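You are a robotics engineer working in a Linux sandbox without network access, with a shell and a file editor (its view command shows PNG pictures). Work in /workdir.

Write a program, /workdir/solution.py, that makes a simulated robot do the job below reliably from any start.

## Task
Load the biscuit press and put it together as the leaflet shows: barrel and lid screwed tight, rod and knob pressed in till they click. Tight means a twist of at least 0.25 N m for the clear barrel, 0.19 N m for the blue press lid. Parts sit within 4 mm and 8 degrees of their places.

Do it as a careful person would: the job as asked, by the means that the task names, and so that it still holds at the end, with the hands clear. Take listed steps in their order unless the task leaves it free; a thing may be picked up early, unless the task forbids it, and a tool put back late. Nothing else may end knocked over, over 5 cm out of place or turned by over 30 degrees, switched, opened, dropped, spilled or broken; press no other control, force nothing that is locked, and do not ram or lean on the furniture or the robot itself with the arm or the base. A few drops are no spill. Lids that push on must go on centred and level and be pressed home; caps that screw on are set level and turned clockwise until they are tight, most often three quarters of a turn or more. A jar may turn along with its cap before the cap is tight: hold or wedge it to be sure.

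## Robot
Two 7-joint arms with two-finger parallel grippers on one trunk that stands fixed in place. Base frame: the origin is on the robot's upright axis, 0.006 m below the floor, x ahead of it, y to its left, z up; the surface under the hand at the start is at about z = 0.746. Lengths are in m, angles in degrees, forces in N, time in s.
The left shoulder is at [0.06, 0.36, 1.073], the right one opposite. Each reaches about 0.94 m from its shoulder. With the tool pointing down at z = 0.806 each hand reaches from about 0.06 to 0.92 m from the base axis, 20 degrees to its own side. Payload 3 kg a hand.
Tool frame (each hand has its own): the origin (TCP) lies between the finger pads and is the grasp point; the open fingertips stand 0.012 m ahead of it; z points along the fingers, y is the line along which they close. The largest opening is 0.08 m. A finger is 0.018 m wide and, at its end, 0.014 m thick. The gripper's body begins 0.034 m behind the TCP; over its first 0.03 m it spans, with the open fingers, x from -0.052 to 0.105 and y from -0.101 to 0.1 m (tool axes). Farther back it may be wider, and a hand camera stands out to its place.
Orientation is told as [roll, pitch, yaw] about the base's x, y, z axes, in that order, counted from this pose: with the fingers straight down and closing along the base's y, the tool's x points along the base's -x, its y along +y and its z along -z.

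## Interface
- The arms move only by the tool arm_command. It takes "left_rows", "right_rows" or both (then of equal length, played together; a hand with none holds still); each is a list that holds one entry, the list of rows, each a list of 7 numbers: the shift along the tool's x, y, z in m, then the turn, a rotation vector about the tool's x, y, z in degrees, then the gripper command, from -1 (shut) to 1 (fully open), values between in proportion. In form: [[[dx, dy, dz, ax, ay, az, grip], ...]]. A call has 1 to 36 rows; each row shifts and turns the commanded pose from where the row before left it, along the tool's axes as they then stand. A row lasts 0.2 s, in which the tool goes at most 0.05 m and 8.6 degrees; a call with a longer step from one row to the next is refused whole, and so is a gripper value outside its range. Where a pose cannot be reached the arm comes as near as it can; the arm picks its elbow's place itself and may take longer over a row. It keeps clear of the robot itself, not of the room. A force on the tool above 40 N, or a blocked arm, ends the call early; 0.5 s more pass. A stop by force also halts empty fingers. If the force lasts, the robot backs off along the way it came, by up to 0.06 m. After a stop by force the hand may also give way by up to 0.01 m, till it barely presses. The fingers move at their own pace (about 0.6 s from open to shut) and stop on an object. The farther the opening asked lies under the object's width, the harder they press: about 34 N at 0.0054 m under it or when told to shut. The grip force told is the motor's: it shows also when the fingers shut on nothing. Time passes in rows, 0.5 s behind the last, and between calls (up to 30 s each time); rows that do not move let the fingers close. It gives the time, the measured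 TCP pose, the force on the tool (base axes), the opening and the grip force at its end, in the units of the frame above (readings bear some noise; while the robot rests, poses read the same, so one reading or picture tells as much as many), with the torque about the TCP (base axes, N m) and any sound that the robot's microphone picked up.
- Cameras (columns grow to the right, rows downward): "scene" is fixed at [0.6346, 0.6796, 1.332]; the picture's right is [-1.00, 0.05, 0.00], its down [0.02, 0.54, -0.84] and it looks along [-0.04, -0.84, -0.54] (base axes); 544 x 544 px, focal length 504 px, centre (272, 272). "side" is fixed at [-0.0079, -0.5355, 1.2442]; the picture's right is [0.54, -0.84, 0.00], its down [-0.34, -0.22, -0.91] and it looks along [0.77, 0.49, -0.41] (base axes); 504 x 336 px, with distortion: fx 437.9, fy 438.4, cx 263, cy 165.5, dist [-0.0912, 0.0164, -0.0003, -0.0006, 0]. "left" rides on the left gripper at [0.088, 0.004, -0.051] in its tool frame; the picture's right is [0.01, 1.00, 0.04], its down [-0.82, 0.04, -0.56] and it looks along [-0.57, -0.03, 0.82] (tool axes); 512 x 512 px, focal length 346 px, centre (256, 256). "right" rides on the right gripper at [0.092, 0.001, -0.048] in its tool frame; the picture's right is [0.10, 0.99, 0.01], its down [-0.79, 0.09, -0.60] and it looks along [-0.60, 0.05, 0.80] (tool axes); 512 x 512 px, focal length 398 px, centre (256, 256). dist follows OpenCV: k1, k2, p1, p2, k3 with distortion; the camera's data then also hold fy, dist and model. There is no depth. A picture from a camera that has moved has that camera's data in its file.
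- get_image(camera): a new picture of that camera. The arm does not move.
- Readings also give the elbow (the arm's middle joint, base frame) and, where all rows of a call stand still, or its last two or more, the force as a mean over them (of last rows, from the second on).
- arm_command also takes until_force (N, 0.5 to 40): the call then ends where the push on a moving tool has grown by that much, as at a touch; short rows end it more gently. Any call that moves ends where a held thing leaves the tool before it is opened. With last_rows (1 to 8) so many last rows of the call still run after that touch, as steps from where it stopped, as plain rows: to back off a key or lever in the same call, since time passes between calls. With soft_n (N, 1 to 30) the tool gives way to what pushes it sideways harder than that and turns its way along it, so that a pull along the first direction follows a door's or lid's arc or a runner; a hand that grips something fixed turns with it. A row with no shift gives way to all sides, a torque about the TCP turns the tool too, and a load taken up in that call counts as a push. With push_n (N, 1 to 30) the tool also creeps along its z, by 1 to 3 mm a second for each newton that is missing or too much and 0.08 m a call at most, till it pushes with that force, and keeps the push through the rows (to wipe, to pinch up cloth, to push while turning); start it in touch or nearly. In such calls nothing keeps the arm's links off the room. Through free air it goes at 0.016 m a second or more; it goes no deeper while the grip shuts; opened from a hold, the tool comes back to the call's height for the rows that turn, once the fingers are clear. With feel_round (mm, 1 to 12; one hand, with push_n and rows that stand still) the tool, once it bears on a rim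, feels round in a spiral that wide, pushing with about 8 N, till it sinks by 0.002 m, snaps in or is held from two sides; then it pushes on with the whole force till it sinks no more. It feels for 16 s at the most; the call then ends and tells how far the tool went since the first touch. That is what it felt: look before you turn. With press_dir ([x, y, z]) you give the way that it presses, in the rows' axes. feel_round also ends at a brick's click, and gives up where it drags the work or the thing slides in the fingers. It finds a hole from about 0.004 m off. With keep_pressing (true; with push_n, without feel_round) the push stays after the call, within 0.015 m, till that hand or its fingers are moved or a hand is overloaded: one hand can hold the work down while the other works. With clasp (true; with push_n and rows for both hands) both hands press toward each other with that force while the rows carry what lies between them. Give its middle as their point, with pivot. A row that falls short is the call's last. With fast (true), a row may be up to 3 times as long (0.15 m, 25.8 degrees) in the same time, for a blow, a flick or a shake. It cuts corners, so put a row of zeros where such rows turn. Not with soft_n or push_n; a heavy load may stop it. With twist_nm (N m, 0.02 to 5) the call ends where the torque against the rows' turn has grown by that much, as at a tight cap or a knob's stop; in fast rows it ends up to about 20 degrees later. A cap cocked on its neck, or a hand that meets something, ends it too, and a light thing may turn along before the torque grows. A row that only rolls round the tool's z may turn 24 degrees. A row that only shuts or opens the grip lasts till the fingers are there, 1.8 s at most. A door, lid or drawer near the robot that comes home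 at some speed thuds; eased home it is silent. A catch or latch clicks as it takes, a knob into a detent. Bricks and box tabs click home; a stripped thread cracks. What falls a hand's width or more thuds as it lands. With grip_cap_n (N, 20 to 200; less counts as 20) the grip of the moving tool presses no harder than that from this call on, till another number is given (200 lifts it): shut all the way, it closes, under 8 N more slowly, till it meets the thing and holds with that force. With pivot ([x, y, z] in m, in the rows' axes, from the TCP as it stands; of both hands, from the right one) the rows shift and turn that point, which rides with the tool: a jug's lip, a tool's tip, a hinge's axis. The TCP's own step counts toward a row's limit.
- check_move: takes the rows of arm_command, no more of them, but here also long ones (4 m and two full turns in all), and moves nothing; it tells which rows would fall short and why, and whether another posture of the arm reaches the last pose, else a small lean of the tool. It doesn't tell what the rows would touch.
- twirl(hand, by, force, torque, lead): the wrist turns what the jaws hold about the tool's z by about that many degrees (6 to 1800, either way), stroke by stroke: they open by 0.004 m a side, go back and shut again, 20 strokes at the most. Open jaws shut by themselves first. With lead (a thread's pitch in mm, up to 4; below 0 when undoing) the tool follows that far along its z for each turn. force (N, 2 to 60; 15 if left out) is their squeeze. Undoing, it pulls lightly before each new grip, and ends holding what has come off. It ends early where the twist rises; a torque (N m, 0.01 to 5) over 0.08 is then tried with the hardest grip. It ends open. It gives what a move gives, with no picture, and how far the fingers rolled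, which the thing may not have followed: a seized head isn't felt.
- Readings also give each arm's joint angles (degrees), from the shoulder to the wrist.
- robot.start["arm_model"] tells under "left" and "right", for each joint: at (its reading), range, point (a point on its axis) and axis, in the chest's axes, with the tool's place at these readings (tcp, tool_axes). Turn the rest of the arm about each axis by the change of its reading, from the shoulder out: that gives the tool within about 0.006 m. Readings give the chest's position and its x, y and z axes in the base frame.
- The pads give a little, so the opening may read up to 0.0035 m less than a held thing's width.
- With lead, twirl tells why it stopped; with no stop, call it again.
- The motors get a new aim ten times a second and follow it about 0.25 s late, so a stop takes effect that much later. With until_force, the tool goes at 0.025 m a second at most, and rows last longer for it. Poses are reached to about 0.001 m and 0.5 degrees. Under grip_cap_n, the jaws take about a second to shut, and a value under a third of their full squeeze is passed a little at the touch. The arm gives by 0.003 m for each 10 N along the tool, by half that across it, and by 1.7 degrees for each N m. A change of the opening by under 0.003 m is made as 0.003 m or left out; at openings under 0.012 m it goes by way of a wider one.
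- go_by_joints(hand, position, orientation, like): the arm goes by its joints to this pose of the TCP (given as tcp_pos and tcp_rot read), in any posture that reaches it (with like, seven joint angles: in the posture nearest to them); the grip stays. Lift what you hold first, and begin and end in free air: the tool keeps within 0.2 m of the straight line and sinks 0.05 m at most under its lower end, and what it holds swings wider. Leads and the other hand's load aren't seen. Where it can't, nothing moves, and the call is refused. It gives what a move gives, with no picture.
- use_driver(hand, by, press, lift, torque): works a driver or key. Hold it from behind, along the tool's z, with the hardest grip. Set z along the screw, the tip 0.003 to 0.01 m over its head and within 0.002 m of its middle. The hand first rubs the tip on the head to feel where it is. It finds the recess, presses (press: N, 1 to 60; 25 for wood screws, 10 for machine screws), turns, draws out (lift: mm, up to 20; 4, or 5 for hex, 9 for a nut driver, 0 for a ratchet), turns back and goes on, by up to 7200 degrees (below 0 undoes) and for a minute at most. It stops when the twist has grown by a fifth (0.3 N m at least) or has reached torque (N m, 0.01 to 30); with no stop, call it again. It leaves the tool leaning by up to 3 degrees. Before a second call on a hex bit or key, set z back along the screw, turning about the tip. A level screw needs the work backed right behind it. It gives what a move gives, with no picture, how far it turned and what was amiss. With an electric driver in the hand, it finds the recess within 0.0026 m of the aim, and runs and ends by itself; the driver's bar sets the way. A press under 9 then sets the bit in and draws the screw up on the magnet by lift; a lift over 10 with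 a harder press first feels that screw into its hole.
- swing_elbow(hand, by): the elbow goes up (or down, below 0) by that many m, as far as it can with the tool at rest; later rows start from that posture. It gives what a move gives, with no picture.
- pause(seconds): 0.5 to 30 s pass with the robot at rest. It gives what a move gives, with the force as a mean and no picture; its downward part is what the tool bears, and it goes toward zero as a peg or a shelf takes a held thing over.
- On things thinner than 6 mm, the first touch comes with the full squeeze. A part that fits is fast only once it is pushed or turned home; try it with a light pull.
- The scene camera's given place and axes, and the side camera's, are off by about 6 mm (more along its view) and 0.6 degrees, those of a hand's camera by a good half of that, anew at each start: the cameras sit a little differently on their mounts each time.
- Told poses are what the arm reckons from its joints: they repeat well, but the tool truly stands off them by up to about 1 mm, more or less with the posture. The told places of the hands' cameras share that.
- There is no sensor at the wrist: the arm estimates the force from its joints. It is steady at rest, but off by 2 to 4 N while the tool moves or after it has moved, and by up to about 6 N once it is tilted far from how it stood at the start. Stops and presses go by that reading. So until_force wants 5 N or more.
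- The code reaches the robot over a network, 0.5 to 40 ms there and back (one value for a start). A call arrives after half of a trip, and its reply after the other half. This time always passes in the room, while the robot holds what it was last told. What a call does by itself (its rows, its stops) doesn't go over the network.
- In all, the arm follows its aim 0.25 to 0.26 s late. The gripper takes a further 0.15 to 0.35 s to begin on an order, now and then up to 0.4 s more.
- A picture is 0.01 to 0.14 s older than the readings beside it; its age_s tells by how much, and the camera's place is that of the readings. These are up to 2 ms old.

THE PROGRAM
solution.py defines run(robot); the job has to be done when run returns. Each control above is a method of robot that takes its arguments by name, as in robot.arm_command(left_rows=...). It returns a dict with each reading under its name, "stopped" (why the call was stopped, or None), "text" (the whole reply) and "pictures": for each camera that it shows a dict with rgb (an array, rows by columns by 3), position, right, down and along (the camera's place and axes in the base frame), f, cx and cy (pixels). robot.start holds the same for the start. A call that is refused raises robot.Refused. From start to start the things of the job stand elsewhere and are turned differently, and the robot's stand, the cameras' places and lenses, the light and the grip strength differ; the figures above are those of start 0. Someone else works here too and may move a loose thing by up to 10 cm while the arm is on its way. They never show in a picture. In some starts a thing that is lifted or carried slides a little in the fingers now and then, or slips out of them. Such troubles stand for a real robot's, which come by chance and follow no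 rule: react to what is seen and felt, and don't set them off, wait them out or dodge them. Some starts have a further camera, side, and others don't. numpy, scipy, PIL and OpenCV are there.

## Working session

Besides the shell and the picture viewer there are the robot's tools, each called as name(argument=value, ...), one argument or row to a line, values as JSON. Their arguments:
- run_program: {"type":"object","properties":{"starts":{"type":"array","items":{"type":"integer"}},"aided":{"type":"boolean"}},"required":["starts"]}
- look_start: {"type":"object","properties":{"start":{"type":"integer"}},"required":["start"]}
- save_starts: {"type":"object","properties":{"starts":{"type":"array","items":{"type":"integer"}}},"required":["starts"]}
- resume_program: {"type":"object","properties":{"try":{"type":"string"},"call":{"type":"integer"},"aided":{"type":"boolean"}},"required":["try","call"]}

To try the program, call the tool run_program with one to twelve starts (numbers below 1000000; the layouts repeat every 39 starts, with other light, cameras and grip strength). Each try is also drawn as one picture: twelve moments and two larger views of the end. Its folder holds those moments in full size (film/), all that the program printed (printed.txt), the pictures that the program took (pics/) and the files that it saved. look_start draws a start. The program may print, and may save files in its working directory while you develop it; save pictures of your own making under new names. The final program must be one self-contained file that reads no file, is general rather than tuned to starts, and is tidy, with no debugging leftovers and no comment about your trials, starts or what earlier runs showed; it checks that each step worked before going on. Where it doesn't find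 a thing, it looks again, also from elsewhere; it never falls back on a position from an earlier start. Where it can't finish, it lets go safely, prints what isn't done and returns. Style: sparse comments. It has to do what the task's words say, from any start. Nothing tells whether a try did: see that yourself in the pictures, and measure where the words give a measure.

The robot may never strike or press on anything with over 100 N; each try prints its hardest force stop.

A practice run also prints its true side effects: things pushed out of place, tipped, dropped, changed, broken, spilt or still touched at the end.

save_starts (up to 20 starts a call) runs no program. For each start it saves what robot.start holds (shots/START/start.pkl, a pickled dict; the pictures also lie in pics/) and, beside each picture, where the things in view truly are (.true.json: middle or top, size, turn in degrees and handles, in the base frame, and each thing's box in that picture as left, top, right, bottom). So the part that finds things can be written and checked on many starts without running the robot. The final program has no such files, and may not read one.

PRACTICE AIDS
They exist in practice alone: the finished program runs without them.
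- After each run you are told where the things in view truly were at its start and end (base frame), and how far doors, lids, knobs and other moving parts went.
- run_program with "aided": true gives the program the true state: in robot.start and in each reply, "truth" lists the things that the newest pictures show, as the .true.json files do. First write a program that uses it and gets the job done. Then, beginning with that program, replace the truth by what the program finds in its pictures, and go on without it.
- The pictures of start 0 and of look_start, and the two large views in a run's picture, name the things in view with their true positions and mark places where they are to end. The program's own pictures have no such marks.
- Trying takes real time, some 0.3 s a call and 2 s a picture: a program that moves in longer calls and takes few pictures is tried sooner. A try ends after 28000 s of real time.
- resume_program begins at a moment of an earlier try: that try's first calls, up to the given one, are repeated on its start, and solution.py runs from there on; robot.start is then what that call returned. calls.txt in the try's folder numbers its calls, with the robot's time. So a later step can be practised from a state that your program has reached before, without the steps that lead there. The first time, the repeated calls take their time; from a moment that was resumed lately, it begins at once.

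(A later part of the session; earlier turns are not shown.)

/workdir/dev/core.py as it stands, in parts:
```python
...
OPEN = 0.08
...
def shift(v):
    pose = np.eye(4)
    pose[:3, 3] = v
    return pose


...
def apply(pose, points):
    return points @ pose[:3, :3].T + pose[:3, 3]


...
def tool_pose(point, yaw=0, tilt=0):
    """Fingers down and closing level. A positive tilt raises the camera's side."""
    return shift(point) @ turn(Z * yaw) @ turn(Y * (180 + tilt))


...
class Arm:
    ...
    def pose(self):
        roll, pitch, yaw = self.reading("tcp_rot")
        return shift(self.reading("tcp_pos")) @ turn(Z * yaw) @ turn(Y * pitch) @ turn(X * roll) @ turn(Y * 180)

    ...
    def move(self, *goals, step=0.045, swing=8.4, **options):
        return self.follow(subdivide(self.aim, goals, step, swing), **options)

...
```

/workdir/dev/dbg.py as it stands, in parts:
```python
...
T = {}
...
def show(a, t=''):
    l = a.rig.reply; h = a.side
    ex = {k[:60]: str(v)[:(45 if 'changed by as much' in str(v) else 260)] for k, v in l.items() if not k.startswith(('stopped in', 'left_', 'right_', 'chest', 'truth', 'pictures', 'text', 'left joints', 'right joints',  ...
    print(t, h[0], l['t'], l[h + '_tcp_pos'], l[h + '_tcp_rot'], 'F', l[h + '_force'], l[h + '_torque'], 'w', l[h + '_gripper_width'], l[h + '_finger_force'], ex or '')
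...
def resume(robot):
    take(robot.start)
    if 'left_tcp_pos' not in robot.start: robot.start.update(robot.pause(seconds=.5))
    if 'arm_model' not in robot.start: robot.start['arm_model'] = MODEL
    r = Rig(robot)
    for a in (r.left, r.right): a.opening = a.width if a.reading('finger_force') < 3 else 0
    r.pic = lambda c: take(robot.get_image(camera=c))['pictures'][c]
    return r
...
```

```bash
cd /workdir && cat dev/core.py && cat dev/dbg.py && ls dev tools runs | head -100
```

```text
"""Loads and assembles the biscuit press with two arms, guided by the hand cameras."""
import cv2
import numpy as np
from scipy import ndimage
from scipy.spatial.transform import Rotation

X, Y, Z = np.eye(3)
OPEN = 0.08


class Trouble(Exception):
    """A step did not work out."""


# Poses are 4 x 4 matrices in the base frame; angles are in degrees.

def unit(v):
    return v / np.maximum(np.linalg.norm(v, axis=-1, keepdims=True), 1e-12)


def shift(v):
    pose = np.eye(4)
    pose[:3, 3] = v
    return pose


def turn(vector, about=(0, 0, 0)):
    pose = np.eye(4)
    pose[:3, :3] = cv2.Rodrigues(np.radians(np.array(vector, float)))[0]
    pose[:3, 3] = about - pose[:3, :3] @ about
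    return pose


def apply(pose, points):
    return points @ pose[:3, :3].T + pose[:3, 3]


def between(a, b):
    """Shift and rotation vector that lead from pose a to pose b, in a's axes."""
    step = np.linalg.solve(a, b)
    return step[:3, 3], Rotation.from_matrix(step[:3, :3]).as_rotvec(degrees=True)


def tool_pose(point, yaw=0, tilt=0):
    """Fingers down and closing level. A positive tilt raises the camera's side."""
    return shift(point) @ turn(Z * yaw) @ turn(Y * (180 + tilt))


def subdivide(start, goals, step, swing):
    path = []
    for goal in goals:
        travel = goal[:3, 3] - start[:3, 3]
        spin = between(start, goal)[1]
        count = int(max(np.linalg.norm(travel) / step, np.linalg.norm(spin) / swing) - 1e-6) + 1
        path += [shift(travel * i / count) @ start @ turn(spin * i / count) for i in range(1, count + 1)]
        start = goal
    return path


class Chain:
    """Kinematics of one arm, for many postures at once."""

    REST = np.array([0, 0, 0, 120, 0, 60, 0.0])

    def __init__(self, model, start):
        chest = shift(start["chest position"])
        chest[:3, :3] = np.transpose(start["chest axes"])
        tool = shift(model["tcp"])
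        tool[:3, :3] = np.transpose(model["tool_axes"])
        self.tool = chest @ tool
        self.points = apply(chest, np.array(model["point"]))
        self.axes = unit(np.array(model["axis"]) @ chest[:3, :3].T)
        self.at = np.array(model["at"])
        self.low, self.high = np.transpose(model["range"])

    def forward(self, joints):
        pose = np.tile(np.eye(4), (len(joints), 1, 1))
        points, axes = [], []
        for point, axis, angle in zip(self.points, self.axes, np.radians(joints - self.at).T):
            points.append(pose[:, :3, :3] @ point + pose[:, :3, 3])
            axes.append(pose[:, :3, :3] @ axis)
            link = np.tile(np.eye(4), (len(joints), 1, 1))
            link[:, :3, :3] = Rotation.from_rotvec(angle[:, None] * axis).as_matrix()
            link[:, :3, 3] = point - link[:, :3, :3] @ point
            pose = pose @ link
        return pose @ self.tool, np.stack(points, 1), np.stack(axes, 1)

    def solve(self, goals, seed=None, rounds=40):
        """Joint angles for each goal, and whether it is reached with room to spare."""
        goals = np.reshape(goals, (-1, 4, 4))
        joints = np.broadcast_to(self.REST if seed is None else seed, (len(goals), 7)).copy()
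        low = np.maximum(self.low + 8, [-999, -999, -999, 45, -999, -999, -999])
        for i in range(rounds):
            tool, points, axes = self.forward(joints)
            spin = Rotation.from_matrix(goals[:, :3, :3] @ tool[:, :3, :3].transpose(0, 2, 1)).as_rotvec()
            error = np.hstack([goals[:, :3, 3] - tool[:, :3, 3], 0.2 * spin])
            rates = np.concatenate([np.cross(axes, tool[:, None, :3, 3] - points), 0.2 * axes], 2)
            jacobian = rates.transpose(0, 2, 1)
            relax = np.radians(self.REST - joints)[..., None] * (0.15 if i < rounds - 6 else 0)
            relax[:, 6] *= 0.1
            step = relax + rates @ np.linalg.solve(jacobian @ rates + 2e-4 * np.eye(6),
                                                   error[..., None] - jacobian @ relax)
            step = np.degrees(step[..., 0])
            step /= np.maximum(1, np.abs(step).max(1, keepdims=True) / 20)
            joints = np.clip(joints + step, low, self.high - 8)
        return joints, np.linalg.norm(error, axis=1) < 5e-4


class Arm:
    def __init__(self, rig, side):
        self.rig, self.side = rig, side
        self.sign = 1 if side == "left" else -1
        self.chain = Chain(rig.reply["arm_model"][side], rig.reply)
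        self.aim = self.pose
        self.opening = OPEN

    def reading(self, name):
        return np.array(self.rig.reply[f"{self.side}_{name}"])

    @property
    def pose(self):
        roll, pitch, yaw = self.reading("tcp_rot")
        return shift(self.reading("tcp_pos")) @ turn(Z * yaw) @ turn(Y * pitch) @ turn(X * roll) @ turn(Y * 180)

    @property
    def width(self):
        return float(self.reading("gripper_width"))

    def rows(self, path):
        grip = min(1.0, 2 * self.opening / OPEN - 1)
        return [[*map(float, np.concatenate(between(a, b))), float(grip)] for a, b in zip([self.aim, *path], path)]

    def follow(self, path, **options):
        """Plays one row per pose; returns False if the arm stopped early."""
        for i in range(0, len(path), 36):
            piece = path[i:i + 36]
            reply = self.rig.call("arm_command", **{f"{self.side}_rows": [self.rows(piece)]}, **options)
            cut = reply["stopped"] or any("out of reach" in key for key in reply)
            self.aim = self.pose if cut or "push_n" in options else piece[-1]
            if cut:
                return False
        return True

    def move(self, *goals, step=0.045, swing=8.4, **options):
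        return self.follow(subdivide(self.aim, goals, step, swing), **options)

    def nudge(self, vector, **options):
        return self.move(shift(vector) @ self.aim, **options)

    def settle(self, goal, within=0.0003):
        """Moves to the goal in free air and trims away what the readings show to be left."""
        self.move(goal)
        for _ in range(4):
            offset, spin = between(self.pose, goal)
            if np.linalg.norm(offset) < within and np.linalg.norm(spin) < 0.45:
                break
            self.move(self.aim @ shift(offset) @ turn(spin * 0.7))
        self.aim = goal

    def jaws(self, opening):
        self.opening = opening
        self.follow([self.aim])
        return self.width


class Rig:
    def __init__(self, robot):
        self.robot, self.reply = robot, robot.start
        self.sounds = []
        self.left, self.right = Arm(self, "left"), Arm(self, "right")

    def call(self, control, **arguments):
        self.reply = getattr(self.robot, control)(**arguments)
        self.sounds.append(str(self.reply.get("heard")))
        return self.reply


import pickle
T = {}
def take(r):
    for t in r.get('truth', []): T[t['name'].split()[-1] if t['name'] != 'chilled dough log' else 'dough'] = t
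    return r
def show(a, t=''):
    l = a.rig.reply; h = a.side
    ex = {k[:60]: str(v)[:(45 if 'changed by as much' in str(v) else 260)] for k, v in l.items() if not k.startswith(('stopped in', 'left_', 'right_', 'chest', 'truth', 'pictures', 'text', 'left joints', 'right joints', 'arm_model')) and k != 't' and v is not None}
    print(t, h[0], l['t'], l[h + '_tcp_pos'], l[h + '_tcp_rot'], 'F', l[h + '_force'], l[h + '_torque'], 'w', l[h + '_gripper_width'], l[h + '_finger_force'], ex or '')
def tr(*ns):
    for n in ns: t = T[n]; print('   T', n, t['centre'], t['yaw'], t['tilt'], t['foot_top_z'])
def C(n): return np.array(T[n]['centre'])
def top(n): return np.array([*T[n]['centre'][:2], T[n]['foot_top_z'][1]])
def resume(robot):
    take(robot.start)
    if 'left_tcp_pos' not in robot.start: robot.start.update(robot.pause(seconds=.5))
    if 'arm_model' not in robot.start: robot.start['arm_model'] = MODEL
    r = Rig(robot)
    for a in (r.left, r.right): a.opening = a.width if a.reading('finger_force') < 3 else 0
    r.pic = lambda c: take(robot.get_image(camera=c))['pictures'][c]
    return r
MODEL = {'left': {'at': [5.7, -8.38, 5.03, 132.03, 0.88, 56.31, 10.15], 'range': [[-164.0, 164.0], [-99.0, 99.0], [-164.0, 164.0], [6.0, 174.0], [-164.0, 164.0], [-33.0, 179.0], [-209.0, 119.0]], 'point': [[0.06, 0.36, 0.0], [0.06, 0.36, 0.0], [0.0142, 0.3646, 0.3126], [0.0944, 0.3493, 0.3246], [0.4537, 0.2834, 0.1803], [0.4537, 0.2834, 0.1803], [0.5403, 0.2679, 0.0733]], 'axis': [[0.0, 0.0, -1.0], [0.0993, 0.9951, 0.0], [0.145, -0.0145, -0.9893], [0.1852, 0.9826, 0.0128], [-0.8191, 0.1472, 0.5545], [0.1769, 0.9842, 0.0], [-0.0002, 0.0, 1.0]], 'slides': [False, False, False, False, False, False, False], 'tcp': [0.5403, 0.2679, -0.0267], 'tool_axes': [[-1.0, 0.0007, -0.0002], [0.0007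, 1.0, 0.0], [0.0002, 0.0, -1.0]]}, 'right': {'at': [10.5, 12.61, 4.87, 114.05, -1.33, 53.39, 16.08], 'range': [[-164.0, 164.0], [-99.0, 99.0], [-164.0, 164.0], [6.0, 174.0], [-164.0, 164.0], [-33.0, 179.0], [-209.0, 119.0]], 'point': [[0.06, -0.36, 0.0], [0.06, -0.36, 0.0], [0.1278, -0.3474, 0.3084], [0.2054, -0.3259, 0.2904], [0.5495, -0.229, 0.1276], [0.5495, -0.229, 0.1276], [0.634, -0.2047, 0.0206]], 'axis': [[0.0, 0.0, 1.0], [-0.1822, 0.9833, 0.0], [0.2147, 0.0398, 0.9759], [-0.263, 0.9646, 0.0185], [0.7714, 0.2218, -0.5964], [-0.2763, 0.9611, -0.0001], [-0.0001, -0.0001, -1.0]], 'slides': [False, False, False, False, False, False, False], 'tcp': [0.634, -0.2047, -0.0794], 'tool_axes': [[-1.0, 0.0007, 0.0001], [0.0007, 1.0, -0.0001], [-0.0001, -0.0001, -1.0]]}}
dev:
base0.py
base1.py
core.py
dbg.py

runs:
003_start0
004_start0
006_start16
007_start16
008_start16
009_start16
010_start16
011_start16
012_start16
013_start16
013_start55
013_start94
014_start16
015_start16
015_start55
016_start16
017_start16
018_start16
019_start0
019_start1
019_start2
019_start3
019_start4
019_start5
020_start16
021_start16
022_start16
023_start16
024_start16
025_start16
026_start117
026_start118
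026_start119
026_start120
026_start121
026_start122
026_start123
026_start124
026_start125
026_start126
026_start127
026_start128

tools:
mont.py
rect.py
tab.py
```

```bash
cd /workdir && tail -60 solution.py && cat tools/tab.py tools/rect.py tools/mont.py
```

```text
            offset, spin = between(self.pose, goal)
            if np.linalg.norm(offset) < within and np.linalg.norm(spin) < 0.45:
                break
            self.move(self.aim @ shift(offset) @ turn(spin * 0.7))
        self.aim = goal

    def jaws(self, opening):
        self.opening = opening
        self.follow([self.aim])
        return self.width


class Rig:
    def __init__(self, robot):
        self.robot, self.reply = robot, robot.start
        self.sounds = []
        self.left, self.right = Arm(self, "left"), Arm(self, "right")

    def call(self, control, **arguments):
        self.reply = getattr(self.robot, control)(**arguments)
        self.sounds.append(str(self.reply.get("heard")))
        return self.reply


import pickle
T = {}
def take(r):
    for t in r.get('truth', []): T[t['name'].split()[-1] if t['name'] != 'chilled dough log' else 'dough'] = t
    return r
def show(a, t=''):
    l = a.rig.reply; h = a.side
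    ex = {k[:60]: str(v)[:(45 if 'changed by as much' in str(v) else 260)] for k, v in l.items() if not k.startswith(('stopped in', 'left_', 'right_', 'chest', 'truth', 'pictures', 'text', 'left joints', 'right joints', 'arm_model')) and k != 't' and v is not None}
    print(t, h[0], l['t'], l[h + '_tcp_pos'], l[h + '_tcp_rot'], 'F', l[h + '_force'], l[h + '_torque'], 'w', l[h + '_gripper_width'], l[h + '_finger_force'], ex or '')
def tr(*ns):
    for n in ns: t = T[n]; print('   T', n, t['centre'], t['yaw'], t['tilt'], t['foot_top_z'])
def C(n): return np.array(T[n]['centre'])
def top(n): return np.array([*T[n]['centre'][:2], T[n]['foot_top_z'][1]])
def resume(robot):
    take(robot.start)
    if 'left_tcp_pos' not in robot.start: robot.start.update(robot.pause(seconds=.5))
    if 'arm_model' not in robot.start: robot.start['arm_model'] = MODEL
    r = Rig(robot)
    for a in (r.left, r.right): a.opening = a.width if a.reading('finger_force') < 3 else 0
    r.pic = lambda c: take(robot.get_image(camera=c))['pictures'][c]
    return r
MODEL = {'left': {'at': [5.7, -8.38, 5.03, 132.03, 0.88, 56.31, 10.15], 'range': [[-164.0, 164.0], [-99.0, 99.0], [-164.0, 164.0], [6.0, 174.0], [-164.0, 164.0], [-33.0, 179.0], [-209.0, 119.0]], 'point': [[0.06, 0.36, 0.0], [0.06, 0.36, 0.0], [0.0142, 0.3646, 0.3126], [0.0944, 0.3493, 0.3246], [0.4537, 0.2834, 0.1803], [0.4537, 0.2834, 0.1803], [0.5403, 0.2679, 0.0733]], 'axis': [[0.0, 0.0, -1.0], [0.0993, 0.9951, 0.0], [0.145, -0.0145, -0.9893], [0.1852, 0.9826, 0.0128], [-0.8191, 0.1472, 0.5545], [0.1769, 0.9842, 0.0], [-0.0002, 0.0, 1.0]], 'slides': [False, False, False, False, False, False, False], 'tcp': [0.5403, 0.2679, -0.0267], 'tool_axes': [[-1.0, 0.0007, -0.0002], [0.0007, 1.0, 0.0], [0.0002, 0.0, -1.0]]}, 'right': {'at': [10.5,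 12.61, 4.87, 114.05, -1.33, 53.39, 16.08], 'range': [[-164.0, 164.0], [-99.0, 99.0], [-164.0, 164.0], [6.0, 174.0], [-164.0, 164.0], [-33.0, 179.0], [-209.0, 119.0]], 'point': [[0.06, -0.36, 0.0], [0.06, -0.36, 0.0], [0.1278, -0.3474, 0.3084], [0.2054, -0.3259, 0.2904], [0.5495, -0.229, 0.1276], [0.5495, -0.229, 0.1276], [0.634, -0.2047, 0.0206]], 'axis': [[0.0, 0.0, 1.0], [-0.1822, 0.9833, 0.0], [0.2147, 0.0398, 0.9759], [-0.263, 0.9646, 0.0185], [0.7714, 0.2218, -0.5964], [-0.2763, 0.9611, -0.0001], [-0.0001, -0.0001, -1.0]], 'slides': [False, False, False, False, False, False, False], 'tcp': [0.634, -0.2047, -0.0794], 'tool_axes': [[-1.0, 0.0007, 0.0001], [0.0007, 1.0, -0.0001], [-0.0001, -0.0001, -1.0]]}}
def run(robot):
    r=resume(robot); L,R=r.left,r.right; out=[]
    def view(a,x,y,lean):
        p=robot.start['pictures'][a.side]; o,al=a.cam
        g=tool_pose([0,0,0],0,np.degrees(np.arctan2(-al[0],al[2]))-lean); return shift([x,y*a.sign,1.17]-g[:3,:3]@o)@g
    for a in (L,R):
        p=robot.start['pictures'][a.side]; a.cam=apply(np.linalg.inv(a.pose),p['position']),a.pose[:3,:3].T@p['along']; a.opening=OPEN
    R.move(view(R,.4,.38,15))
    for a,ps in((L,((.4,.13,15),(.6,.13,20),(.6,.38,20),(.4,.38,15))),(R,((.4,.38,15),(.6,.38,20),(.6,.13,20),(.4,.13,15)))):
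        for p in ps:
            if not a.move(view(a,*p),view(a,*p)): show(a)
            out.append(dict(hand=a.side,tcp=a.pose,width=a.width,**r.pic(a.side)))
    r.pic('scene')
    pickle.dump((out,T),open('survey.pkl','wb'))
import json,glob,pickle,numpy as np
def truth(s):
    d={}
    for f in glob.glob(f'shots/{s}/pics/*.true.json'):
        for t in json.load(open(f))['things']: d.setdefault(t['name'],t)
    return d
if __name__=='__main__':
    al={}
    for s in range(39):
        d=truth(s)
        for n,t in d.items(): al.setdefault(n,[]).append((s,t))
    for n,l in al.items():
        print('==',n,len(l))
        for s,t in l: print(s,t['centre'],t['size'],t['yaw'],t['tilt'],t['foot_top_z'],{k:v for k,v in t.items() if k not in('name','centre','size','yaw','tilt','foot_top_z','box')} or '')
import cv2,json,numpy as np
def load(f):
    p=json.load(open(f[:-4]+'.json'))
    for k in('position','right','down','along'): p[k]=np.array(p[k])
    p['rgb']=cv2.imread(f)[:,:,::-1].copy(); return p
def proj(p,X):
    X=X-p['position']; d=X@p['along']; return np.stack([p['cx']+p['f']*(X@p['right'])/d,p['cy']+p['f']*(X@p['down'])/d],-1)
def rect(p,c,half=.03,n=300,u=(1,0,0),v=(0,-1,0)):
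    g=(np.arange(n)+.5)/n*2*half-half
    X=np.array(c)+g[None,:,None]*np.array(u)+g[:,None,None]*np.array(v); m=(proj(p,X)-.5).astype(np.float32)
    return cv2.remap(p['rgb'],m[...,0],m[...,1],cv2.INTER_CUBIC)[:,:,::-1].copy()
import sys,cv2,numpy as np
def mont(files,out,cols=3,size=None):
    ims=[cv2.imread(f) if isinstance(f,str) else f for f in files]
    if size is None: size=max(max(i.shape[:2]) for i in ims)
    o=[]
    for f,i in zip(files,ims):
        s=size/max(i.shape[:2]); i=cv2.resize(i,None,fx=s,fy=s,interpolation=cv2.INTER_AREA if s<1 else cv2.INTER_CUBIC)
        c=np.zeros((size,size,3),np.uint8); c[:i.shape[0],:i.shape[1]]=i[:size,:size]
        if isinstance(f,str): cv2.putText(c,f[-32:],(4,14),0,0.45,(0,255,255),1)
        o.append(c)
    while len(o)%cols:o.append(np.zeros_like(o[0]))
    cv2.imwrite(out,np.vstack([np.hstack(o[i:i+cols]) for i in range(0,len(o),cols)]))
if __name__=='__main__':
    mont(sys.argv[4:],sys.argv[1],int(sys.argv[2]),int(sys.argv[3]))
```

```bash
cd /workdir && ls runs/026_start117/pics | head -30; python3 tools/mont.py /tmp/m.png 3 512 runs/026_start117/pics/00[1-9]_*.png; nproc; free -g; python3 -c "import cv2,scipy,numpy,sys;print(cv2.__version__,scipy.__version__,numpy.__version__,sys.version)"
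```

```text
000_left.json
000_left.png
000_right.json
000_right.png
000_scene.json
000_scene.png
000_side.json
000_side.png
003_left.json
003_left.png
006_left.json
006_left.png
008_left.json
008_left.png
010_left.json
010_left.png
012_right.json
012_right.png
015_right.json
015_right.png
017_right.json
017_right.png
019_right.json
019_right.png
020_scene.json
020_scene.png
2
               total        used        free      shared  buff/cache   available
Mem:               3           0           3           0           0           3
Swap:              0           0           0
4.12.0 1.16.1 2.3.5 3.13.15 (main, Aug  5 2026, 12:25:43) [GCC 15.3.0]
```

View /tmp/m.png

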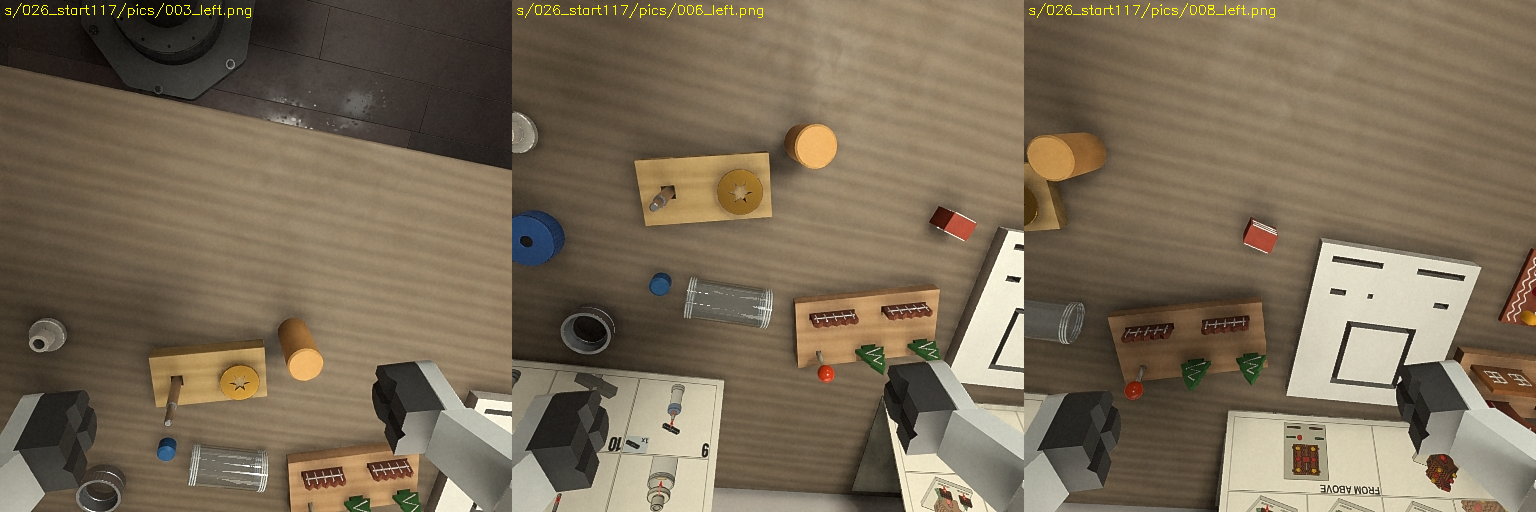

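```bash
cd /workdir
cat dev/core.py dev/dbg.py > solution.py && cat >> solution.py <<'E'
def run(robot):
    r=resume(robot); L,R=r.left,r.right; out=[]
    def view(a,x,y,lean):
        o,al=a.cam
        g=tool_pose([0,0,0],0,np.degrees(np.arctan2(-al[0],al[2]))-lean); return shift([x,y*a.sign,1.17]-g[:3,:3]@o)@g
    for a in (L,R):
        p=robot.start['pictures'][a.side]; a.cam=apply(np.linalg.inv(a.pose),p['position']),a.pose[:3,:3].T@p['along']; a.opening=OPEN
    R.move(view(R,.38,.38,12))
    for a in (L,R):
        for p in ((.45,.25,50),(.38,.13,12),(.6,.13,22),(.6,.38,22),(.38,.38,12)):
            for d in (-X*.045,0*X,Y*.045*a.sign):
                g=shift(d)@view(a,*p)
                if not a.move(g,g): show(a)
                out.append(dict(hand=a.side,tcp=a.pose,width=a.width,**r.pic(a.side)))
    r.pic('scene')
    pickle.dump((out,T),open('survey.pkl','wb'))
E
```

```text
(no output)
```

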